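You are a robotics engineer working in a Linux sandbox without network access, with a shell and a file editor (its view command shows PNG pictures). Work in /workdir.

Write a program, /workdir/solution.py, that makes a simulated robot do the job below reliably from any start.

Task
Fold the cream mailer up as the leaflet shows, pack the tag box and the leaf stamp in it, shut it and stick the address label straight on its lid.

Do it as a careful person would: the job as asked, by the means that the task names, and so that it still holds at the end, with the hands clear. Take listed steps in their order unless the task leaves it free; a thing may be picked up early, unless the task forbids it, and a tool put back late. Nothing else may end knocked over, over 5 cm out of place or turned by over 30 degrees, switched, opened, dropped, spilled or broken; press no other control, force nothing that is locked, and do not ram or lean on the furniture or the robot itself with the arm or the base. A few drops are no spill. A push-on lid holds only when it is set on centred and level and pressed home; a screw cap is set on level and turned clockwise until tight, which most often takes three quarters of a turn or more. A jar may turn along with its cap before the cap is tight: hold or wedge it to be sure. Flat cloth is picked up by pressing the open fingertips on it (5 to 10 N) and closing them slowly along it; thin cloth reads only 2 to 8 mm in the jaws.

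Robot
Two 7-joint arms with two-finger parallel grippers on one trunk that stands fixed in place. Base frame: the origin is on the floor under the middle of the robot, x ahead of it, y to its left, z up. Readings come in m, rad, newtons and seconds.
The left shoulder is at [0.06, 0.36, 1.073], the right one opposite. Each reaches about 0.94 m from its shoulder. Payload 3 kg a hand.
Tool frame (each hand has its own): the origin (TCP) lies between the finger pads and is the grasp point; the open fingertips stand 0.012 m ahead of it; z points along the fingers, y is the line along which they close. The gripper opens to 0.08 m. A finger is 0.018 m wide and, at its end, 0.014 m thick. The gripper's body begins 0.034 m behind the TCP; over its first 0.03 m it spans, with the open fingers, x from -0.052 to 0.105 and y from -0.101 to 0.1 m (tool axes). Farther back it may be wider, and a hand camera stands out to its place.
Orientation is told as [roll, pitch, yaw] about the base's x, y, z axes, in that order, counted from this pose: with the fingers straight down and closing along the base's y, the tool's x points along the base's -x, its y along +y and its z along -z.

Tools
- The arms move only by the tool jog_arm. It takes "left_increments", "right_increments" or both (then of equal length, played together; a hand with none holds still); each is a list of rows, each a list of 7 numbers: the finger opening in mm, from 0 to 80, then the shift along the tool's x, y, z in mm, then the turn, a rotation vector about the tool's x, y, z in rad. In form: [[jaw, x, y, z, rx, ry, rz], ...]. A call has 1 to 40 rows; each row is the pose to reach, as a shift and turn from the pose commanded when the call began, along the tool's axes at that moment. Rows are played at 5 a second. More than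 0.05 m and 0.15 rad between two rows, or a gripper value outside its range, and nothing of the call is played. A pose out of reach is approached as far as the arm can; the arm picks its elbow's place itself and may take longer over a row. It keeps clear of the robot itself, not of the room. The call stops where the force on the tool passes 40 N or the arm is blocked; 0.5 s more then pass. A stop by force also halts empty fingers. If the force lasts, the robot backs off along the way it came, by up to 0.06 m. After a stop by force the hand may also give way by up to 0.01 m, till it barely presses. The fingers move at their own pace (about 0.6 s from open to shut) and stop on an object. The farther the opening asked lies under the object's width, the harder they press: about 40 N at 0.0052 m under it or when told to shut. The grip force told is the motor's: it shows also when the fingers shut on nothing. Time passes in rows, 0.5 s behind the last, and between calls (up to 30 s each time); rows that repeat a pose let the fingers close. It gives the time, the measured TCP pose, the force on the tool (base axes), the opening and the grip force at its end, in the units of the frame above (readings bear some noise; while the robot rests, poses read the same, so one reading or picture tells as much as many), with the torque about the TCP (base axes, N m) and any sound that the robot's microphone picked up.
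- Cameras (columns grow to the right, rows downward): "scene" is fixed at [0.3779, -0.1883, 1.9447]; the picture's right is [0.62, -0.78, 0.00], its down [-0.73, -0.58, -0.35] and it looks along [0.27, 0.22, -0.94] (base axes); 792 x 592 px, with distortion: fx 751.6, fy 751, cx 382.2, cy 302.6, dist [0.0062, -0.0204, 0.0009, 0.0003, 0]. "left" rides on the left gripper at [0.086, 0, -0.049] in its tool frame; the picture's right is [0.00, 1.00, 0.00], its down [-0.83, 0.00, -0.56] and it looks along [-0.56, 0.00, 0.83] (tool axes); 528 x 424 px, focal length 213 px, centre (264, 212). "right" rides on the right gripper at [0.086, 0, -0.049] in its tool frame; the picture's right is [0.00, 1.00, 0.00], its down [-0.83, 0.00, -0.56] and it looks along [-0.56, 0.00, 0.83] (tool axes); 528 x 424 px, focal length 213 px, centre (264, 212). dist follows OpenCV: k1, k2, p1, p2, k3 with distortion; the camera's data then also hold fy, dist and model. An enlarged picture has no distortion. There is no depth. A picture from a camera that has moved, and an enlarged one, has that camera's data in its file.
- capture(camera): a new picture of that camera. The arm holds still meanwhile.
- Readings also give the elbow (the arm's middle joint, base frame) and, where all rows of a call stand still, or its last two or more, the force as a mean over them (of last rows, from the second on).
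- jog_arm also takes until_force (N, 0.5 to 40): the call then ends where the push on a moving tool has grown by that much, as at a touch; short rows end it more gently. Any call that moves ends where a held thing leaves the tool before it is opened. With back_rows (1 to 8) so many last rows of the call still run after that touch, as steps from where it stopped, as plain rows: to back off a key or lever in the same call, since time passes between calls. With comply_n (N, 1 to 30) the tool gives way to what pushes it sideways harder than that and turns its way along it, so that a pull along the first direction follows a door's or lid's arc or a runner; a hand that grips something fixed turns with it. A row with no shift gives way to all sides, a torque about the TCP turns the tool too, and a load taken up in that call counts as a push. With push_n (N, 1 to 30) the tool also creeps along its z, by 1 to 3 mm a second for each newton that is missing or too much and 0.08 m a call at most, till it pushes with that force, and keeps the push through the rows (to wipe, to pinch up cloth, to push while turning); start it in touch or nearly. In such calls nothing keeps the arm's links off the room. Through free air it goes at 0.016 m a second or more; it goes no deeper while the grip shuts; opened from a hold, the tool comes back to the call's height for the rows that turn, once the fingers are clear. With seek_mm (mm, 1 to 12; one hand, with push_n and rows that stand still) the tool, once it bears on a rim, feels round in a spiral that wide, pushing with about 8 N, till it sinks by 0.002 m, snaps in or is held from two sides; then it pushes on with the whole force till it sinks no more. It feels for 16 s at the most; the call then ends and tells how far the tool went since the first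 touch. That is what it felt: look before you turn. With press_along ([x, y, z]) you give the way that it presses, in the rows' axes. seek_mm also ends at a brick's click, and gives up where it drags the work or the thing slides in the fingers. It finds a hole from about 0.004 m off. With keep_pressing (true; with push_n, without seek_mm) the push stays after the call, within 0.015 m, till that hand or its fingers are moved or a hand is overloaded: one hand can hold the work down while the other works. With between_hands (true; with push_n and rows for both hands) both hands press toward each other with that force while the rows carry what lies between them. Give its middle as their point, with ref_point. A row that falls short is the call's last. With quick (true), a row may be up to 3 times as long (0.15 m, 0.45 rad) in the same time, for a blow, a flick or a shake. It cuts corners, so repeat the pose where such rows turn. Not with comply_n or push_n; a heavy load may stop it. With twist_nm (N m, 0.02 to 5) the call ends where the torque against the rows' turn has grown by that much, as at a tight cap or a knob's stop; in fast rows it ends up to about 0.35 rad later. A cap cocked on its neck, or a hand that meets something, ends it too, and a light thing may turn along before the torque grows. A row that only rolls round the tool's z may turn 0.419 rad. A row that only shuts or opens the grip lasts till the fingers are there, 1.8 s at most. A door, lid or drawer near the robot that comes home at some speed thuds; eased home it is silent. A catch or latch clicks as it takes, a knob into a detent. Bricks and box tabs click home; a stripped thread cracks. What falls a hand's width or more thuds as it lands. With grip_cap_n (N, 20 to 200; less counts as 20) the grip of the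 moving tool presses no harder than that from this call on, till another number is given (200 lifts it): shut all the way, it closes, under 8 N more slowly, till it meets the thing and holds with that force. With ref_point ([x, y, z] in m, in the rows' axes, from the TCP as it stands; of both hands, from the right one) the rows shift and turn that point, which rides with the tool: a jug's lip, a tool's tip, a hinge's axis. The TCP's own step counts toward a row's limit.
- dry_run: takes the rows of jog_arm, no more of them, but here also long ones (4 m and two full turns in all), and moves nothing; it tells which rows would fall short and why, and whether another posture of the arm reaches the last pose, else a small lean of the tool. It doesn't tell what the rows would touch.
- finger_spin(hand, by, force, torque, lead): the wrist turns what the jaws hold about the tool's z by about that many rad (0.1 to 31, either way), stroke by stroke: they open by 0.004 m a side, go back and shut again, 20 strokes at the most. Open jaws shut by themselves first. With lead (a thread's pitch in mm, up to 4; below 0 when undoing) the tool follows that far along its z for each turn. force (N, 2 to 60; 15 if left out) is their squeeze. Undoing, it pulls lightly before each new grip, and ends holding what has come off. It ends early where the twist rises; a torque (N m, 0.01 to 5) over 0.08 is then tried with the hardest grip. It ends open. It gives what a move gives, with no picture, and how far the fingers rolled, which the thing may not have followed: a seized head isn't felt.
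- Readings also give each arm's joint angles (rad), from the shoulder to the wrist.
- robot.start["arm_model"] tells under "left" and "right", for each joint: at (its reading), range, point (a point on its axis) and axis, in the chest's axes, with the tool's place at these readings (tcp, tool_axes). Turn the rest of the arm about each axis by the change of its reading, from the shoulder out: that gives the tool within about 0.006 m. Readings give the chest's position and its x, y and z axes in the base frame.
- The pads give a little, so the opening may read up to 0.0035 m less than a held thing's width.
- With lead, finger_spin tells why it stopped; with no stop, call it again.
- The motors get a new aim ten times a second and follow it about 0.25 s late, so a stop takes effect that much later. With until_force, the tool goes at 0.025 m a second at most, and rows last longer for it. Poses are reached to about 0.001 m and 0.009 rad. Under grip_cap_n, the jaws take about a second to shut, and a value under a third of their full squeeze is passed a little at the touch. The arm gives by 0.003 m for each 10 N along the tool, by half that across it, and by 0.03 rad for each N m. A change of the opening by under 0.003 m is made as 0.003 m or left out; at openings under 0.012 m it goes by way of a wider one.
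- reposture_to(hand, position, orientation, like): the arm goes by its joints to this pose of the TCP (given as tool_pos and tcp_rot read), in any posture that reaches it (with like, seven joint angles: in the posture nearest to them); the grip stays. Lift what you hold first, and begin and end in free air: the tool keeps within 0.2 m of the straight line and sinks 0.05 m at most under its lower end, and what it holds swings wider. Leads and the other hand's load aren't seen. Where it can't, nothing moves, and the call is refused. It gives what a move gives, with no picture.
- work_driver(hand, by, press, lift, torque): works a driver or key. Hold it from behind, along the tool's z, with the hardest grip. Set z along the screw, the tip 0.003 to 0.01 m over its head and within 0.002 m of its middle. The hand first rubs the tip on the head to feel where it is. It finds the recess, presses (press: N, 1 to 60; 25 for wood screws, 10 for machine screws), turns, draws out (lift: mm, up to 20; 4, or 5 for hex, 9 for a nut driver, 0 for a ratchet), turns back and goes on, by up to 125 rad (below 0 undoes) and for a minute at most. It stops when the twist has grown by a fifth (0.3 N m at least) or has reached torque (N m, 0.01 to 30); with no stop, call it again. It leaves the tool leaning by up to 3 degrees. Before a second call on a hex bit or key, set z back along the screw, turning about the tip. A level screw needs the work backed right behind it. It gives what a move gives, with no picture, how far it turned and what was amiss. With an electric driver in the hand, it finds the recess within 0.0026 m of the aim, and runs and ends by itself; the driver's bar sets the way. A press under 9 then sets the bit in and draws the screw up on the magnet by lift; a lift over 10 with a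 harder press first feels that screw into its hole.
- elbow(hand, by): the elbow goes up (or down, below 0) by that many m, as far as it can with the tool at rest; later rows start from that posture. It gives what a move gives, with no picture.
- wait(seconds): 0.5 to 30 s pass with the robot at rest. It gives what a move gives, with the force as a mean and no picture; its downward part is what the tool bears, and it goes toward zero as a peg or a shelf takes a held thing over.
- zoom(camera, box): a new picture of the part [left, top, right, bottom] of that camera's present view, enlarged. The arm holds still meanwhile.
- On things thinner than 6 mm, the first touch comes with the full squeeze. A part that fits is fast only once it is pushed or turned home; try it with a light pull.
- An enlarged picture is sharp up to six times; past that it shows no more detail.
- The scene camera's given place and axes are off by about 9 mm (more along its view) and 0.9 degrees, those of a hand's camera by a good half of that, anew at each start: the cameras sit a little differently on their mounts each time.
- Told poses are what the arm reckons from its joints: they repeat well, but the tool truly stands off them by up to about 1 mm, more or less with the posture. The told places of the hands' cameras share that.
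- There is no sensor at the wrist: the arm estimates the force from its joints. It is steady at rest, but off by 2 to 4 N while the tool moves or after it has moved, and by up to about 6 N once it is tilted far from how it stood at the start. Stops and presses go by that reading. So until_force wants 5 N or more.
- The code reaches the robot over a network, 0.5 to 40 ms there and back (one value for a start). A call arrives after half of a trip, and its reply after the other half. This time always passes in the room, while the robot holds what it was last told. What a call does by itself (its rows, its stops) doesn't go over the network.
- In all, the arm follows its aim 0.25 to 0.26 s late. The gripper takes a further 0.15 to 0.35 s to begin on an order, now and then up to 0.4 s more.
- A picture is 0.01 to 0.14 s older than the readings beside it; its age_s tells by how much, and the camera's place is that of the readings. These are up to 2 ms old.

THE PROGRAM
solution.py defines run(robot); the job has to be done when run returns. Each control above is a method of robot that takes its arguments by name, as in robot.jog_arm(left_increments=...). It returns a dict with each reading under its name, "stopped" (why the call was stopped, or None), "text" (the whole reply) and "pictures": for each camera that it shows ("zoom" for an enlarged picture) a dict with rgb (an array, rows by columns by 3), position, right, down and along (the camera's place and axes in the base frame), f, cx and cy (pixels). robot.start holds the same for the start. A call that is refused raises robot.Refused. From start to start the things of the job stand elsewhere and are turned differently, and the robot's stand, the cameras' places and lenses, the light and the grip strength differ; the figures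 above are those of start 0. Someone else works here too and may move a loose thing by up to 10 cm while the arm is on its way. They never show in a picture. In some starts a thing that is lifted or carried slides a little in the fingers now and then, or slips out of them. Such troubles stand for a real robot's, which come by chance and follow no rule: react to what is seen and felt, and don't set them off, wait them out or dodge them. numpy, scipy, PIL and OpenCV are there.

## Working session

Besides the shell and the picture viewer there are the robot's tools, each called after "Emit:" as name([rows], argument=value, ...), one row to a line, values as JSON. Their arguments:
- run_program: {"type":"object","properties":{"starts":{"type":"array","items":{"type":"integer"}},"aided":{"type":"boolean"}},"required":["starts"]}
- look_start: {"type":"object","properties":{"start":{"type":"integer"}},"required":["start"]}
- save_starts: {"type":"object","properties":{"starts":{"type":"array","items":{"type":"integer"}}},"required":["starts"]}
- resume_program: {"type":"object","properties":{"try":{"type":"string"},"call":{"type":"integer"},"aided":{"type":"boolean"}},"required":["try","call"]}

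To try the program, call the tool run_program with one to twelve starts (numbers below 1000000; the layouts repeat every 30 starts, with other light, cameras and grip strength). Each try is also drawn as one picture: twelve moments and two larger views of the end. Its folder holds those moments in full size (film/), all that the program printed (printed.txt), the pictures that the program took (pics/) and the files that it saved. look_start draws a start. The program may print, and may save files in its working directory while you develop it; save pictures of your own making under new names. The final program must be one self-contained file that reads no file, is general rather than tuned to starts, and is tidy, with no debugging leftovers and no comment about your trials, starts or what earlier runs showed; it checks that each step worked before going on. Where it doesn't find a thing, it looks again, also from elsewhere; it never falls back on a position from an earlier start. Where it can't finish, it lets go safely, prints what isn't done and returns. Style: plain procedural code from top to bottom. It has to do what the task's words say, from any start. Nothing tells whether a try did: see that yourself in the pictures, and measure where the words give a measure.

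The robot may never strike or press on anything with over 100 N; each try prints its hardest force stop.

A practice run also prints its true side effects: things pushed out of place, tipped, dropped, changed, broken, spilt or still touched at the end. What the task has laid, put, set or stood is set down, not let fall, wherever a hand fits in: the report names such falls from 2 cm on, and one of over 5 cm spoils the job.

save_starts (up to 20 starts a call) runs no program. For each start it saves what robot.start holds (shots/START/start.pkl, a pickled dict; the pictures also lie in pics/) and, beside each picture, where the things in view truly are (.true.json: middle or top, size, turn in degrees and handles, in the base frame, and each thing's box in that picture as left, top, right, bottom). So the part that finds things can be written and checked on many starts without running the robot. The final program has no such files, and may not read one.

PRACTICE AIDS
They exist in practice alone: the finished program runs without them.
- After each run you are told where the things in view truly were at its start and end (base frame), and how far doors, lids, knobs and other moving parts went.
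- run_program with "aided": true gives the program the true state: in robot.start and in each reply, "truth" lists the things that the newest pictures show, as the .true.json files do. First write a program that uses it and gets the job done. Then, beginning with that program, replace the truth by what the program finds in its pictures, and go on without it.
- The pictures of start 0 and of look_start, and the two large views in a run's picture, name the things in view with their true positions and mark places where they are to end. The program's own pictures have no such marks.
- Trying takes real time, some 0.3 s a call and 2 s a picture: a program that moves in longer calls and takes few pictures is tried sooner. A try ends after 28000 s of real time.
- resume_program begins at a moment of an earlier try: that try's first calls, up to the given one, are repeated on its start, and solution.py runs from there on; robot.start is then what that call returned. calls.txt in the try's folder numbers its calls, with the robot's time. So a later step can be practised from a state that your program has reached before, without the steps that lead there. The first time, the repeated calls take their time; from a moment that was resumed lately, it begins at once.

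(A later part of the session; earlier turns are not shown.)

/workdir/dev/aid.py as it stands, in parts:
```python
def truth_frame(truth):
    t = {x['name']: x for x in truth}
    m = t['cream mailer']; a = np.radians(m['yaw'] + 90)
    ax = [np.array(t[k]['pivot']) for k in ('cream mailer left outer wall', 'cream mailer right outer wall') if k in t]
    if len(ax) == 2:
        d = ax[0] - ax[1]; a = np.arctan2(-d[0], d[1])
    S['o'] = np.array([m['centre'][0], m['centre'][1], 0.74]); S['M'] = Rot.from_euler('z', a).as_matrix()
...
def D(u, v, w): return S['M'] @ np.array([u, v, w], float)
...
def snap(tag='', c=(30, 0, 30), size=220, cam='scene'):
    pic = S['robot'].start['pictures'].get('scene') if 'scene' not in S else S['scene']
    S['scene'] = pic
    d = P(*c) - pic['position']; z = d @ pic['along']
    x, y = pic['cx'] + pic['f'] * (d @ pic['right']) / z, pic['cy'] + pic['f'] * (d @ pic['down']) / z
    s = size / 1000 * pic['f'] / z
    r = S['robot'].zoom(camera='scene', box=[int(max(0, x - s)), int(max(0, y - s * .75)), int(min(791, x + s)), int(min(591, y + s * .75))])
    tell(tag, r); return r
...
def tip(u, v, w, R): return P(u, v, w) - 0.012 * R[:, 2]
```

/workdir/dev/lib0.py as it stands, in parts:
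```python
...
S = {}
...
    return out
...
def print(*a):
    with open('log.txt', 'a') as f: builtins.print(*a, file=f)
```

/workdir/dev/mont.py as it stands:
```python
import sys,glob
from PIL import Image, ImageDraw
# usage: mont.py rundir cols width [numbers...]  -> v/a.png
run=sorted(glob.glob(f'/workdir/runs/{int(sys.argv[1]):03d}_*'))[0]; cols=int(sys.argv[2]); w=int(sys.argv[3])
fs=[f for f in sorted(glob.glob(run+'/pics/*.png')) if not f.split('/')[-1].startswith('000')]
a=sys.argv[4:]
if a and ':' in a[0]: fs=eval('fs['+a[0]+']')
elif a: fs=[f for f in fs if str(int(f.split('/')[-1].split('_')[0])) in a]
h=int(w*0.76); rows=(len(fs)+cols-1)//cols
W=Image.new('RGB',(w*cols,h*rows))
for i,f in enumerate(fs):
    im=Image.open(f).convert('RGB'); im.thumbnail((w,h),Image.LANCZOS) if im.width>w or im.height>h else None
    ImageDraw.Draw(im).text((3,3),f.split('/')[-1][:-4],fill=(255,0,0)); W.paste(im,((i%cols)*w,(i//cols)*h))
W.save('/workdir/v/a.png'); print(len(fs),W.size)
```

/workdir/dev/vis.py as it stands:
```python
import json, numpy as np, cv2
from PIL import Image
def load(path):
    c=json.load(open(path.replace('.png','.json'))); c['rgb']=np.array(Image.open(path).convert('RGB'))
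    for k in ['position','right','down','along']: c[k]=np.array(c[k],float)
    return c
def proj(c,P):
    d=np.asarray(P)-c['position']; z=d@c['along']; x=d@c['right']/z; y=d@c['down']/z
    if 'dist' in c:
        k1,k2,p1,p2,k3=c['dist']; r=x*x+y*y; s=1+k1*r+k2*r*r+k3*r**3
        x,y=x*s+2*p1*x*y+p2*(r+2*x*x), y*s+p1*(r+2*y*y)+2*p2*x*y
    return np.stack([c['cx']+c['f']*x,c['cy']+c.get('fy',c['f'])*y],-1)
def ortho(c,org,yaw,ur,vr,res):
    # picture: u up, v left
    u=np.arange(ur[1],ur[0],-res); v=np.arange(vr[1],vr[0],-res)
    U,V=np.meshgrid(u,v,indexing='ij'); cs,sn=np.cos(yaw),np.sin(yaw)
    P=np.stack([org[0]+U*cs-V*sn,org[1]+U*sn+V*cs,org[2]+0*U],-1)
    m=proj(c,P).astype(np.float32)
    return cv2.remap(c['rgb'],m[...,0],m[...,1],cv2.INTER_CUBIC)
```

```bash
cd /workdir; grep -v "changed by as" runs/015*/log.txt | sed 's/| [lfb][a-z]* -\?0 //g; s/| r[fb]e -\?0 //g' | cut -c1-110
```

```text
  stopped: stopped in row 11 (left hand): the force on the tool passed its limit at 40 N (the readings are fro
   left t 95.5 p [0.5491, 0.3523, 0.7581] err [0. 0. 0.] F [-2.6, 0.0, -0.1] w 0.0 0.1
   right t 99.0 p [0.5447, 0.1609, 0.7764] err [0.3903 0.1773 0.1876] F [-1.7, -3.9, 1.6] w 0.0 33.8
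a150 base [1. 0. 1.] yaw -91.0 tilt 0 | riw 134 | row -0 | rwt 18 | lbe 0
rel base [1. 0. 1.] yaw -91.0 tilt 0 | riw 68 | rwt 9 | row 1 | rfe 0
   right t 103.7 p [0.5444, 0.1609, 0.7759] err [ 0.0903  0.1773 -0.3124] F [-1.9, -1.3, 1.4] w 0.0 33.6
a150 base [2. 0. 1.] yaw -91.0 tilt 0 | riw 135 | row 0 | rwt 17 | lbe 0
rel base [2. 0. 1.] yaw -91.0 tilt 0 | riw 80 | rwt 9 | row 0 | rfe 0
   right t 139.1 p [0.544, 0.1656, 0.7662] err [-0.4316  0.3455 -0.0227] F [-0.8, -1.3, 2.6] w 0.0 33.6
a165 base [2. 0. 1.] yaw -91.0 tilt 0 | riw 151 | row -0 | rwt 16 | lbe 0
rel base [2. 0. 1.] yaw -91.0 tilt 0 | riw 83 | rwt 9 | row 1 | rfe 0
   right t 144.0 p [0.5443, 0.167, 0.7617] err [-0.1635  0.5561  0.4684] F [-0.3, -1.0, 0.1] w 0.0 33.7
a172 base [3. 0. 1.] yaw -91.0 tilt 0 | riw 154 | row -0 | rwt 19 | lbe 0
rel base [2. 0. 2.] yaw -91.0 tilt 0 | riw 86 | rwt 9 | row 0 | rfe 0
   right t 148.9 p [0.5443, 0.1675, 0.7581] err [-0.1798  0.4527  2.7   ] F [-3.3, -3.1, 7.9] w 0.0 34.2
a180 base [3. 0. 1.] yaw -91.0 tilt 0 | riw 154 | row -0 | rwt 26 | lbe 0
rel base [ 2. -3.  2.] yaw -91.0 tilt 0 | riw 88 | rwt 10 | row 0 | rfe 0
   right t 153.8 p [0.545, 0.1673, 0.758] err [0.5198 0.237  4.8   ] F [-4.1, -3.5, 11.8] w 0.0 33.9
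a183 base [3. 0. 1.] yaw -91.0 tilt 0 | riw 154 | row -0 | rwt 26 | lbe 0
rel base [ 1. -6.  1.] yaw -91.0 tilt 0 | riw 93 | rwt 12 | row 0 | rfe 0
   right t 178.2 p [0.5438, 0.1744, 0.8419] err [ 0.1801 39.3411 51.259 ] F [-1.4, -0.4, -0.7] w 0.0 33.9
back60 base [ 1. -6.  1.] yaw -91.0 tilt 0 | riw 93 | row -0 | rwt 12 | rfe 0
rel base [ 1. -6.  1.] yaw -91.0 tilt 0 | riw 93 | row -0 | rwt 12 | rfe 0
   right t 184.6 p [0.5426, 0.1107, 0.7758] err [-0.6264 -9.7231 -0.2   ] F [0.4, 0.7, 2.5] w 0.0 34.0
back30 base [  0. -15.   2.] yaw -91.0 tilt 0 | riw 34 | rwt 3 | row -1 | fw 0
rel base [  0. -15.   1.] yaw -91.0 tilt 0 | riw 64 | row 0 | rwt 9 | rfe 0
   right t 192.1 p [0.5428, 0.1053, 0.76] err [-0.2865 -9.9182  0.5138] F [-1.3, -0.3, 1.9] w 0.0 33.9
back5 base [ -1. -15.   2.] yaw -91.0 tilt 0 | riw 7 | rwt 3 | row -2 | fw 0
rel base [ -1. -15.   1.] yaw -91.0 tilt 0 | row 0 | riw 36 | rwt 8 | rfe 0
```

```bash
cd /workdir
python3 - <<'E'
import sys; sys.path.insert(0,'dev')
from vis import *
from PIL import ImageDraw
sel=[0,1,4,7,8,9,13,16,17,23,26,29]
W=Image.new('RGB',(4*400,3*270))
for i,s in enumerate(sel):
    c=load(f'shots/{s}/pics/000_scene.png')
    im=Image.fromarray(ortho(c,[0,0,0.74],0,(0.25,1.06),(-0.45,0.75),0.003))
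    d=ImageDraw.Draw(im); d.text((3,3),str(s),fill='red')
    for x in (0.4,0.5,0.6,0.8): d.line([(0,(1.06-x)/.003),(12,(1.06-x)/.003)],fill='red')
    for y in (-0.2,0,0.2,0.4): d.line([((0.75-y)/.003,258),((0.75-y)/.003,270)],fill='red')
    W.paste(im,((i%4)*400,(i//4)*270))
W.save('v/a.png')
E
```

```text
(no output)
```

View /workdir/v/a.png

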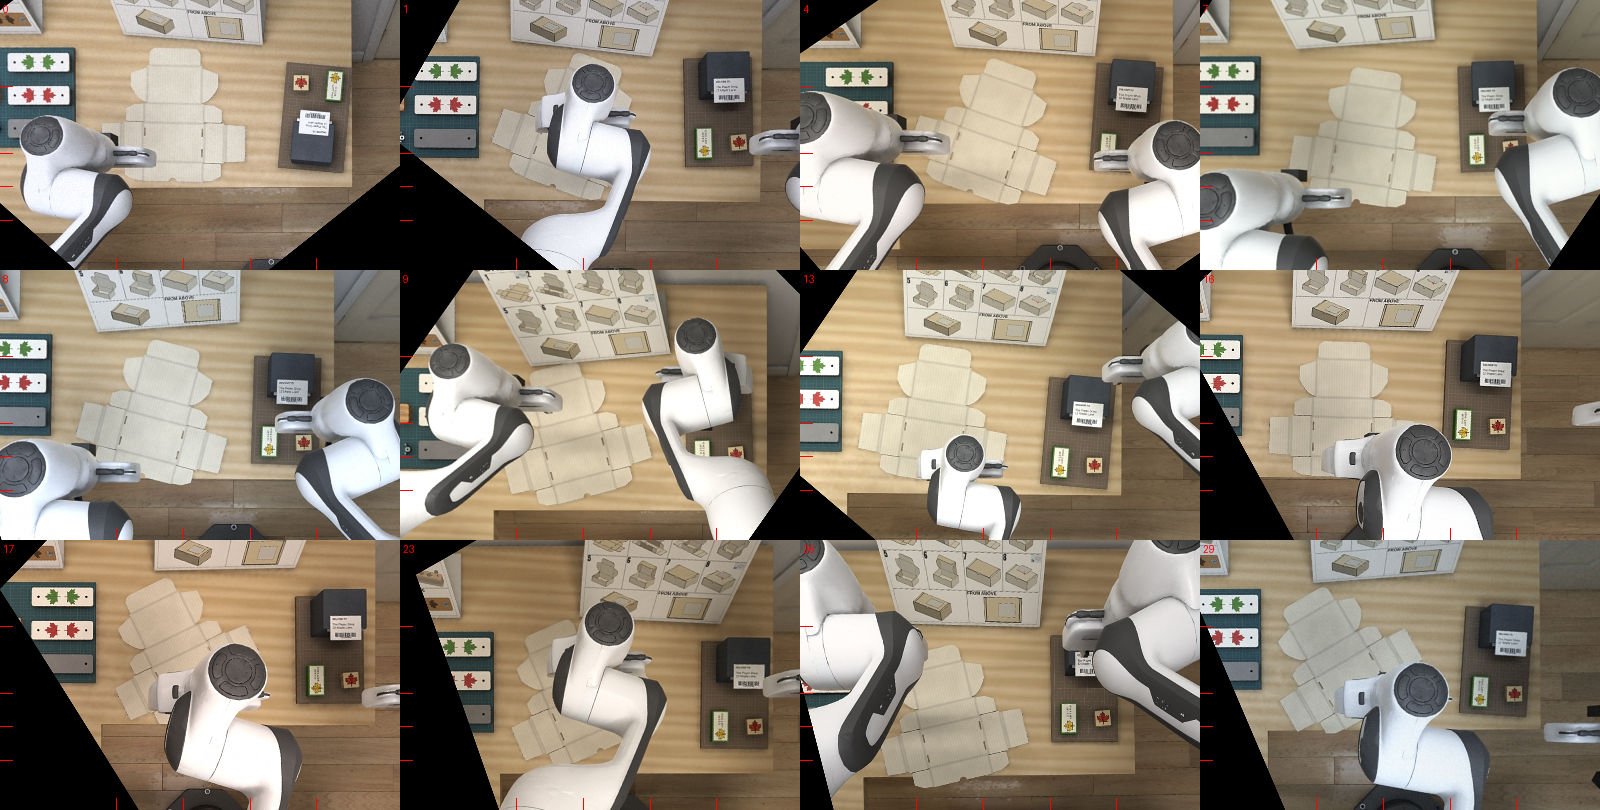

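```bash
cd /workdir
head -14 runs/014*/calls.txt | tr '\n' ';'
cat dev/lib0.py dev/aid.py > solution.py; cat >> solution.py <<'E'
def run(robot):
    tr=robot.start['truth']; S['scene']=robot.capture(camera='scene')['pictures']['scene']
    robot.start=robot.wait(seconds=6)
    init(robot); truth_frame(tr)
    RR=axesR(D(0,0,-1), D(0,1,0))
    def Rt(t): return Rot.from_rotvec(D(1,0,0)*np.radians(t)).as_matrix()@RR
    def pose(v,w,t=0,jaw=0,off=14):  # tip point at tool y=off
        R=Rt(t); return (tip(0,v,w,R)-R[:,1]*off/1000,R,jaw)
    def sn(t): snap(t,(0,-110,50),150)
    play({'right':route('right',[pose(-175,70),pose(-200,90)],step=0.02)}); sn('rel')
    def inl(r,jaw): a=np.radians(70); return pose(-159-r*np.cos(a),2+r*np.sin(a),20,jaw,0)
    play({'right':route('right',[inl(85,70),inl(85,70),inl(36,70)],step=0.02)}); show('right'); sn('over')
    play({'right':[inl(36,0)]*2}); show('right'); sn('grip')
    def chain(a,b,jaw=0):
        A=np.radians([a,(a+b)/2,b]); L=np.array([59,7,36]); return pose(-93-L@np.cos(A),1.4+L@np.sin(A),90-b,jaw,0)
    play({'right':[chain(90*k,70+20*k) for k in np.linspace(0,1,14)[1:]]}); show('right'); sn('up')
    robot.wait(seconds=6)
    p=chain(90,90,50)
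    play({'right':[p]*3+line(p,pose(-120,140,0,50,0),0.02)}); sn('rel')
    play({'right':route('right',[pose(-190,135,0,70,49),pose(-190,88,0,70,49),pose(-95,105,0,70,49)],step=0.02)}); show('right'); sn('push')
    def arc(a,r,jaw,off): a=np.radians(a); return pose(-90+r*np.sin(a)-3*np.cos(a),60+r*np.cos(a)+3*np.sin(a),0,jaw,off)
    play({'right':[arc(a,45+a/90*7,70,49) for a in np.linspace(0,90,10)[1:]]}); show('right'); sn('a90')
    def jw(a): return float(np.clip(38*np.sin(np.radians(a))+3*abs(np.cos(np.radians(a)))+6,0,70))
    play({'right':[arc(a,38,jw(a)+(135-a)*.4,(jw(a)+(135-a)*.4)/2) for a in np.linspace(90,135,7)[1:]]}); show('right'); sn('a135')
    play({'right':[arc(a,38,jw(a),jw(a)/2) for a in np.linspace(135,165,7)[1:]]}); show('right'); sn('a165')
    r=play({'right':[pose(-90,24,0,8,0)]*4}); show('right'); sn('pinch'); print([l for l in r['text'].split('\n') if ':' not in l or 'sound' in l or 'heard' in l])
    r=play({'right':[pose(-90,24,0,0,0)]*4}); show('right'); sn('pinch'); print([l for l in r['text'].split('\n') if ':' not in l or 'sound' in l or 'heard' in l])
    play({'right':[pose(-90,24,0,30,0)]*3}); sn('open')
    play({'right':route('right',[pose(-90,120,0,30,0),pose(-200,120,0,30,0)],step=0.02)}); sn('off')
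    print(robot.dry_run(right_increments=[row('right',*pose(v,60,0,0,0)) for v in range(-200,0,10)])['text'])
E
```

```text
1 3.9 s jog_arm;2 5.5 s jog_arm;3 6.8 s jog_arm;4 8.1 s jog_arm;5 10.2 s jog_arm;6 10.2 s zoom;7 12.0 s jog_arm;8 12.0 s zoom;9 13.3 s jog_arm;10 13.3 s zoom;11 14.7 s jog_arm;12 14.7 s zoom;13 18.7 s jog_arm;14 18.8 s zoom;
```

Emit:
resume_program(try="014_start11", call=12, aided=true)

```text
start 11: the program ran to its end; ended at 53 s after 30 calls; force stops 0; side effects: order box is still touched; picture: runs/016_start11/film.png
truly, at the start (base frame, m): cream mailer middle [0.541, 0.25, 0.741], turned -91.0 degrees; tag box middle [0.503, -0.142, 0.757], turned 1.0 degrees; cream mailer inside top [0.545, 0.25, 0.743], turned -91.0 degrees; leaf stamp middle [0.505, -0.242, 0.758], turned -85.0 degrees; address label middle [0.635, -0.189, 0.824], turned -89.0 degrees; label feeder middle [0.685, -0.188, 0.786], turned -89.0 degrees; brown project board middle [0.599, -0.19, 0.744], turned -89.0 degrees; cream mailer back wall middle [0.629, 0.249, 0.741], turned to -0.0 degrees (shut 90.0, open 0.0); cream mailer left back ear middle [0.629, 0.365, 0.741], turned to 0.0 degrees (shut 90.0, open 0.0); cream mailer left outer wall middle [0.542, 0.373, 0.741], turned to -0.0 degrees (shut 90.0, open 0.0); cream mailer left wall top middle [0.542, 0.406, 0.741], turned to 0.0 degrees (shut 90.0, open 0.0); cream mailer front wall middle [0.452, 0.251, 0.741], turned to 0.0 degrees (shut 90.0, open 0.0); cream mailer lid middle [0.716, 0.248, 0.741], turned to -0.0 degrees (shut 90.0, open 0.0); cream mailer left front ear middle [0.455, 0.367, 0.741], turned to -0.0 degrees (shut 90.0, open 0.0); cream mailer left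 lid wing middle [0.718, 0.352, 0.741], turned to 0.0 degrees (shut 90.0, open 0.0); cream mailer left inner wall middle [0.543, 0.438, 0.741], turned to 0.0 degrees (shut 90.0, open 0.0)
truly, at the end (base frame, m): cream mailer middle [0.542, 0.25, 0.741], turned -91.0 degrees; tag box middle [0.503, -0.142, 0.757], turned 1.0 degrees; cream mailer inside top [0.546, 0.25, 0.743], turned -91.0 degrees; leaf stamp middle [0.505, -0.242, 0.758], turned -85.0 degrees; cream mailer left outer wall middle [0.543, 0.373, 0.742], turned to 0.0 degrees (shut 90.0, open 0.0); cream mailer right outer wall middle [0.541, 0.127, 0.741], turned to -0.0 degrees (shut 90.0, open 0.0); cream mailer front wall middle [0.454, 0.251, 0.742], turned to 0.0 degrees (shut 90.0, open 0.0); cream mailer left front ear middle [0.456, 0.367, 0.742], turned to 0.0 degrees (shut 90.0, open 0.0); cream mailer left wall top middle [0.544, 0.406, 0.742], turned to -0.0 degrees (shut 90.0, open 0.0); cream mailer right wall top middle [0.541, 0.095, 0.742], turned to 5.6 degrees (shut 90.0, open 0.0); cream mailer right inner wall middle [0.54, 0.064, 0.753], turned to 15.7 degrees (shut 90.0, open 0.0); cream mailer back wall middle [0.631, 0.25, 0.741], turned to 0.0 degrees (shut 90.0, open 0.0); cream mailer left back ear middle [0.63, 0.366, 0.742], turned to 0.0 degrees (shut 90.0, open 0.0); cream mailer right back ear middle [0.628, 0.134, 0.742], turned to -0.0 degrees (shut 90.0, open 0.0); cream mailer right front ear middle [0.454, 0.135, 0.742], turned to 0.0 degrees (shut 90.0, open 0.0); cream mailer left inner wall middle [0.544, 0.439, 0.742], turned to -0.0 degrees (shut 90.0, open 0.0)
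truly, parts that move: cream mailer back wall turns from 90 (shut) to 0 (open) degrees: -0 at the start, -0 to -0 on the way, 0 at the end; cream mailer left back ear turns from 90 (shut) to 0 (open) degrees: 0 at the start, 0 to 0 on the way, 0 at the end; cream mailer left outer wall turns from 90 (shut) to 0 (open) degrees: -0 at the start, -0 to -0 on the way, 0 at the end; cream mailer left wall top turns from 90 (shut) to 0 (open) degrees: 0 at the start, 0 to 0 on the way, -0 at the end; cream mailer front wall turns from 90 (shut) to 0 (open) degrees: 0 at the start, 0 to 0 on the way, 0 at the end; cream mailer lid turns from 90 (shut) to 0 (open) degrees: -0 at the start, -0 to -0 on the way, -0 at the end; cream mailer left front ear turns from 90 (shut) to 0 (open) degrees: -0 at the start, -0 to -0 on the way, 0 at the end; cream mailer left lid wing turns from 90 (shut) to 0 (open) degrees: 0 at the start, 0 to 0 on the way, 0 at the end
```

```bash
cd /workdir; grep -v "changed by as" runs/016*/log.txt | sed 's/| [lfb][a-z]* -\?0 //g; s/| r[fb]e -\?0 //g' | cut -c1-400; python3 dev/mont.py 16 4 360 1:13; MUJOCO_GL=osmesa python3 -c "
import mujoco
m=mujoco.MjModel.from_xml_string('<mujoco/>'); r=mujoco.Renderer(m); print('osmesa ok')" 2>&1 | tail -1
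```

```text
rel base [0. 0. 1.] yaw -91.0 tilt 0 | riw 20 | rwt 6 | row 0 | rbe -0
   right t 24.7 p [0.5415, 0.0745, 0.7865] err [ 0.438  -0.0855 -0.6052] F [0.0, -1.4, 1.1] w 0.0703 0.5
over base [0. 0. 1.] yaw -91.0 tilt 0 | riw 14 | rwt 3 | row -0 | rfe 0
   right t 26.3 p [0.541, 0.0748, 0.7863] err [-0.062   0.2145 -0.8052] F [-0.8, 0.4, 0.6] w 0.0 30.9
grip base [0. 0. 1.] yaw -91.0 tilt 0 | riw 16 | rwt 6 | row -0 | lbe 0
   right t 28.9 p [0.5416, 0.1278, 0.8501] err [  0.0973 -29.2013  -5.3   ] F [-0.5, -0.3, 0.5] w 0.0 30.2
up base [0. 0. 1.] yaw -91.0 tilt 0 | row -0 | rwt 6 | riw 16 | rbe -0
rel base [0. 0. 1.] yaw -91.0 tilt 0 | riw 16 | rwt 6 | row -0 | rbe -0
   right t 41.1 p [0.5411, 0.0764, 0.8464] err [ -0.13   -29.6021 -10.6   ] F [0.4, -0.8, -0.6] w 0.0707 0.0
push base [0. 0. 1.] yaw -91.0 tilt 0 | riw 16 | rwt 6 | row -0 | rbe -0
   right t 43.4 p [0.5427, 0.1372, 0.81] err [  1.1652 -25.8012  -5.    ] F [-2.4, -0.2, 1.0] w 0.0707 0.1
a90 base [0. 0. 1.] yaw -91.0 tilt 0 | row -0 | rwt 6 | riw 16 | lbe 0
   right t 45.2 p [0.5415, 0.148, 0.783] err [ -0.0802 -23.4968  -4.2513] F [-1.1, 0.9, 1.7] w 0.0352 0.1
a135 base [0. 0. 1.] yaw -91.0 tilt 0 | row -0 | rwt 6 | riw 16 | lbe 0
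   right t 47.0 p [0.542, 0.1412, 0.7716] err [  0.4633 -22.1677  -4.4713] F [0.3, 1.6, -0.8] w 0.0189 0.0
a165 base [0. 0. 1.] yaw -91.0 tilt 0 | row -0 | rwt 6 | riw 16 | lbe 0
   right t 48.3 p [0.542, 0.1378, 0.7703] err [  0.4813 -22.2013  -5.7   ] F [-0.3, 0.7, 0.3] w 0.0081 0.1
pinch base [0. 0. 1.] yaw -91.0 tilt 0 | row -0 | rwt 6 | riw 16 | lbe 0
[]
   right t 49.9 p [0.5418, 0.1376, 0.7705] err [  0.2813 -22.4013  -5.5   ] F [-0.4, 0.8, 0.0] w 0.0 33.1
pinch base [0. 0. 1.] yaw -91.0 tilt 0 | row -0 | rwt 6 | riw 16 | lbe 0
[]
open base [0. 0. 1.] yaw -91.0 tilt 0 | row -0 | rwt 6 | riw 16 | lbe 0
off base [0. 0. 1.] yaw -91.0 tilt 0 | row -0 | rwt 6 | riw 16 | rfe 0
right hand would fall short: row 7, 8, 9, 10, 11, 12, 13, 14, 15, 16, 17, 18, 19, 20 (row 7: the arm would meet the other arm; short by 0.006 m and 0.0 rad; no clear posture reaches the last pose from here)
12 (1440, 819)
AttributeError: 'NoneType' object has no attribute 'glGetError'
```

View /workdir/v/a.png

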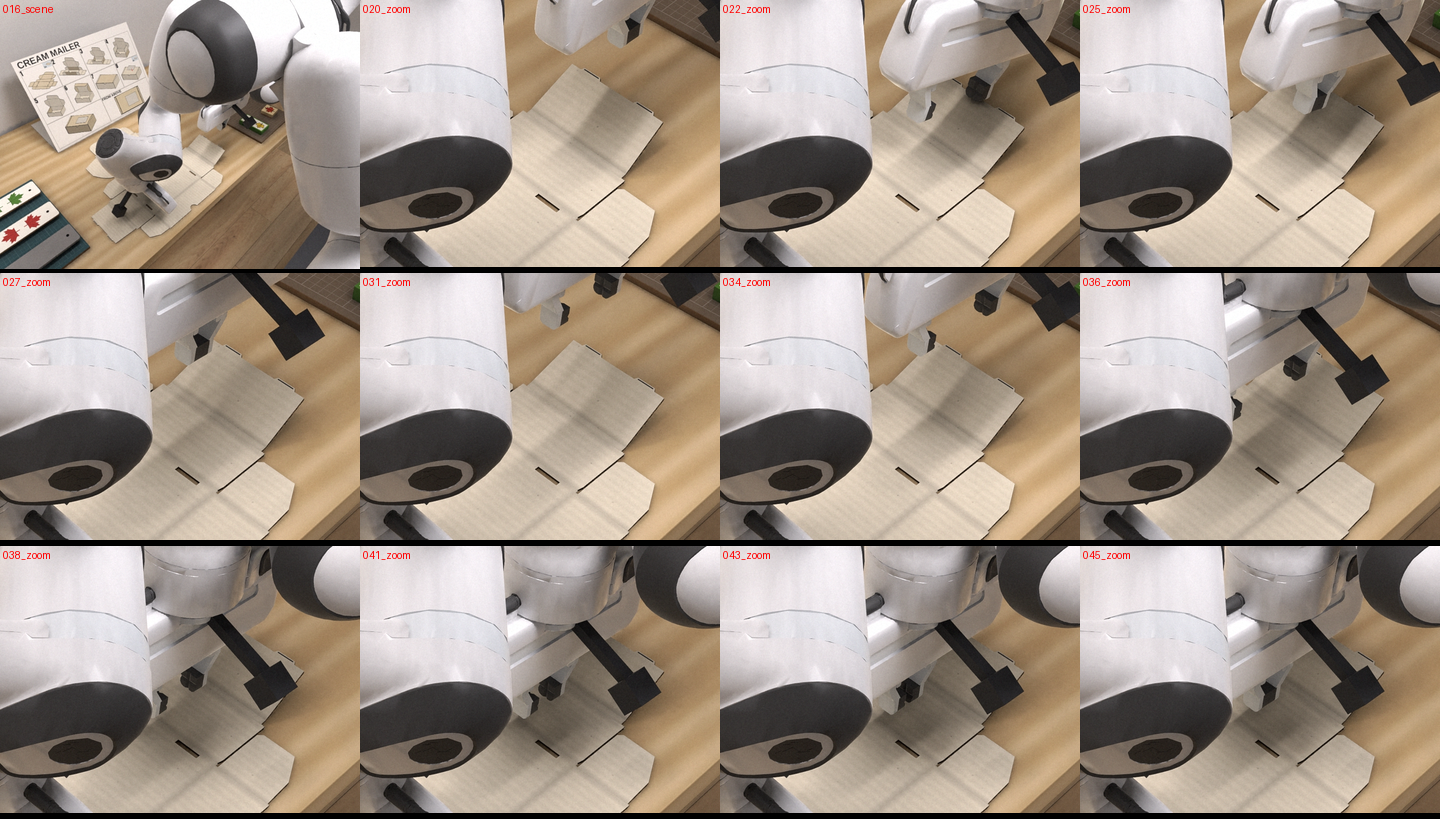

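```bash
cd /workdir; ls; ls dev runs; cat dev/lib0.py dev/aid.py
```

```text
dev
pics
runs
shots
solution.py
start0
v
dev:
aid.py
lib0.py
mont.py
vis.py

runs:
003_start13
004_start13
005_start13
006_start11
007_start11
008_start11
009_start11
010_start11
011_start11
012_start11
013_start11
014_start11
015_start11
016_start11
import numpy as np, time, pickle
from scipy.spatial.transform import Rotation as Rot
R0 = np.diag([-1.0, 1.0, -1.0])
HANDS = ('left', 'right')
S = {}
np.set_printoptions(precision=4, suppress=True, linewidth=160)
def unit(v):
    v = np.asarray(v, float); return v / np.linalg.norm(v)
def rpy2R(r): return Rot.from_euler('xyz', r).as_matrix() @ R0
def meas(h):
    r = S['last']; return np.array(r[h + '_tool_pos']), rpy2R(r[h + '_tcp_rot'])
def init(robot):
    S['robot'] = robot; S['last'] = robot.start; S['cmd'] = {}; S['jaw'] = {}
    for h in HANDS:
        S['cmd'][h] = meas(h); S['jaw'][h] = float(np.clip(robot.start[h + '_gripper_width'] * 1000, 0, 80))
def row(h, p, R, jaw):
    p0, Rc = S['cmd'][h]
    return [float(jaw)] + [float(x) for x in Rc.T @ (p - p0) * 1000] + [float(x) for x in Rot.from_matrix(Rc.T @ R).as_rotvec()]
def play(paths, **kw):
    n = max(len(v) for v in paths.values())
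    paths = {h: v + [v[-1]] * (n - len(v)) for h, v in paths.items()}
    for i in range(0, n, 40):
        args = {h + '_increments': [row(h, *w) for w in v[i:i + 40]] for h, v in paths.items()}
        r = S['robot'].jog_arm(**args, **kw); S['last'] = r
        for h, v in paths.items():
            w = v[i:i + 40][-1]
            S['cmd'][h] = meas(h) if r['stopped'] else (w[0], w[1]); S['jaw'][h] = w[2]
        if r['stopped']: print('  stopped:', r['stopped']); break
    return r
def line(a, b, step=0.04, rstep=0.13, n=None):
    rv = Rot.from_matrix(a[1].T @ b[1]).as_rotvec()
    n = n or max(1, int(np.ceil(max(np.linalg.norm(b[0] - a[0]) / step, np.linalg.norm(rv) / rstep))))
    return [(a[0] + (b[0] - a[0]) * k / n, a[1] @ Rot.from_rotvec(rv * k / n).as_matrix(), b[2]) for k in range(1, n + 1)]
def cur(h): return (*S['cmd'][h], S['jaw'][h])
def route(h, wps, step=0.04, rstep=0.13):
    out = []; a = cur(h)
    for w in wps:
        w = (np.array(w[0], float), a[1] if w[1] is None else w[1], a[2] if w[2] is None else w[2])
        out += line(a, w, step, rstep); a = w
    return out
def go(h, p, R=None, jaw=None, step=0.04, **kw):
    return play({h: route(h, [(p, R, jaw)], step)}, **kw)
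def axesR(z, y):
    z = unit(z); y = np.asarray(y, float); y = unit(y - z * (y @ z)); return np.column_stack([np.cross(y, z), y, z])
def show(h):
    r = S['last']; print('  ', h, 't', r['time_s'], 'p', r[h + '_tool_pos'], 'err', (meas(h)[0] - S['cmd'][h][0]) * 1000, 'F', r[h + '_ft_force'], 'w', r[h + '_gripper_width'], r[h + '_grasp_force'])
import builtins
def print(*a):
    with open('log.txt', 'a') as f: builtins.print(*a, file=f)
def truth_frame(truth):
    t = {x['name']: x for x in truth}
    m = t['cream mailer']; a = np.radians(m['yaw'] + 90)
    ax = [np.array(t[k]['pivot']) for k in ('cream mailer left outer wall', 'cream mailer right outer wall') if k in t]
    if len(ax) == 2:
        d = ax[0] - ax[1]; a = np.arctan2(-d[0], d[1])
    S['o'] = np.array([m['centre'][0], m['centre'][1], 0.74]); S['M'] = Rot.from_euler('z', a).as_matrix()
def P(u, v, w): return S['o'] + S['M'] @ np.array([u, v, w]) / 1000
def D(u, v, w): return S['M'] @ np.array([u, v, w], float)
def loc(p): return S['M'].T @ (np.array(p) - S['o']) * 1000
def snap(tag='', c=(30, 0, 30), size=220, cam='scene'):
    pic = S['robot'].start['pictures'].get('scene') if 'scene' not in S else S['scene']
    S['scene'] = pic
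    d = P(*c) - pic['position']; z = d @ pic['along']
    x, y = pic['cx'] + pic['f'] * (d @ pic['right']) / z, pic['cy'] + pic['f'] * (d @ pic['down']) / z
    s = size / 1000 * pic['f'] / z
    r = S['robot'].zoom(camera='scene', box=[int(max(0, x - s)), int(max(0, y - s * .75)), int(min(791, x + s)), int(min(591, y + s * .75))])
    tell(tag, r); return r
def tell(tag, r):
    out = []
    for t in r.get('truth', []):
        if t['name'] == 'cream mailer': out.insert(0, f"base {np.round(loc(t['centre']))} yaw {t['yaw']} tilt {t['tilt']}")
        elif 'now' in t: out.append(''.join(w[0] for w in t['name'].split()[2:]) + ('g' if 'wing' in t['name'] else '') + f" {t['now']:.0f}")
    print(tag, ' | '.join(out))
def tip(u, v, w, R): return P(u, v, w) - 0.012 * R[:, 2]
```

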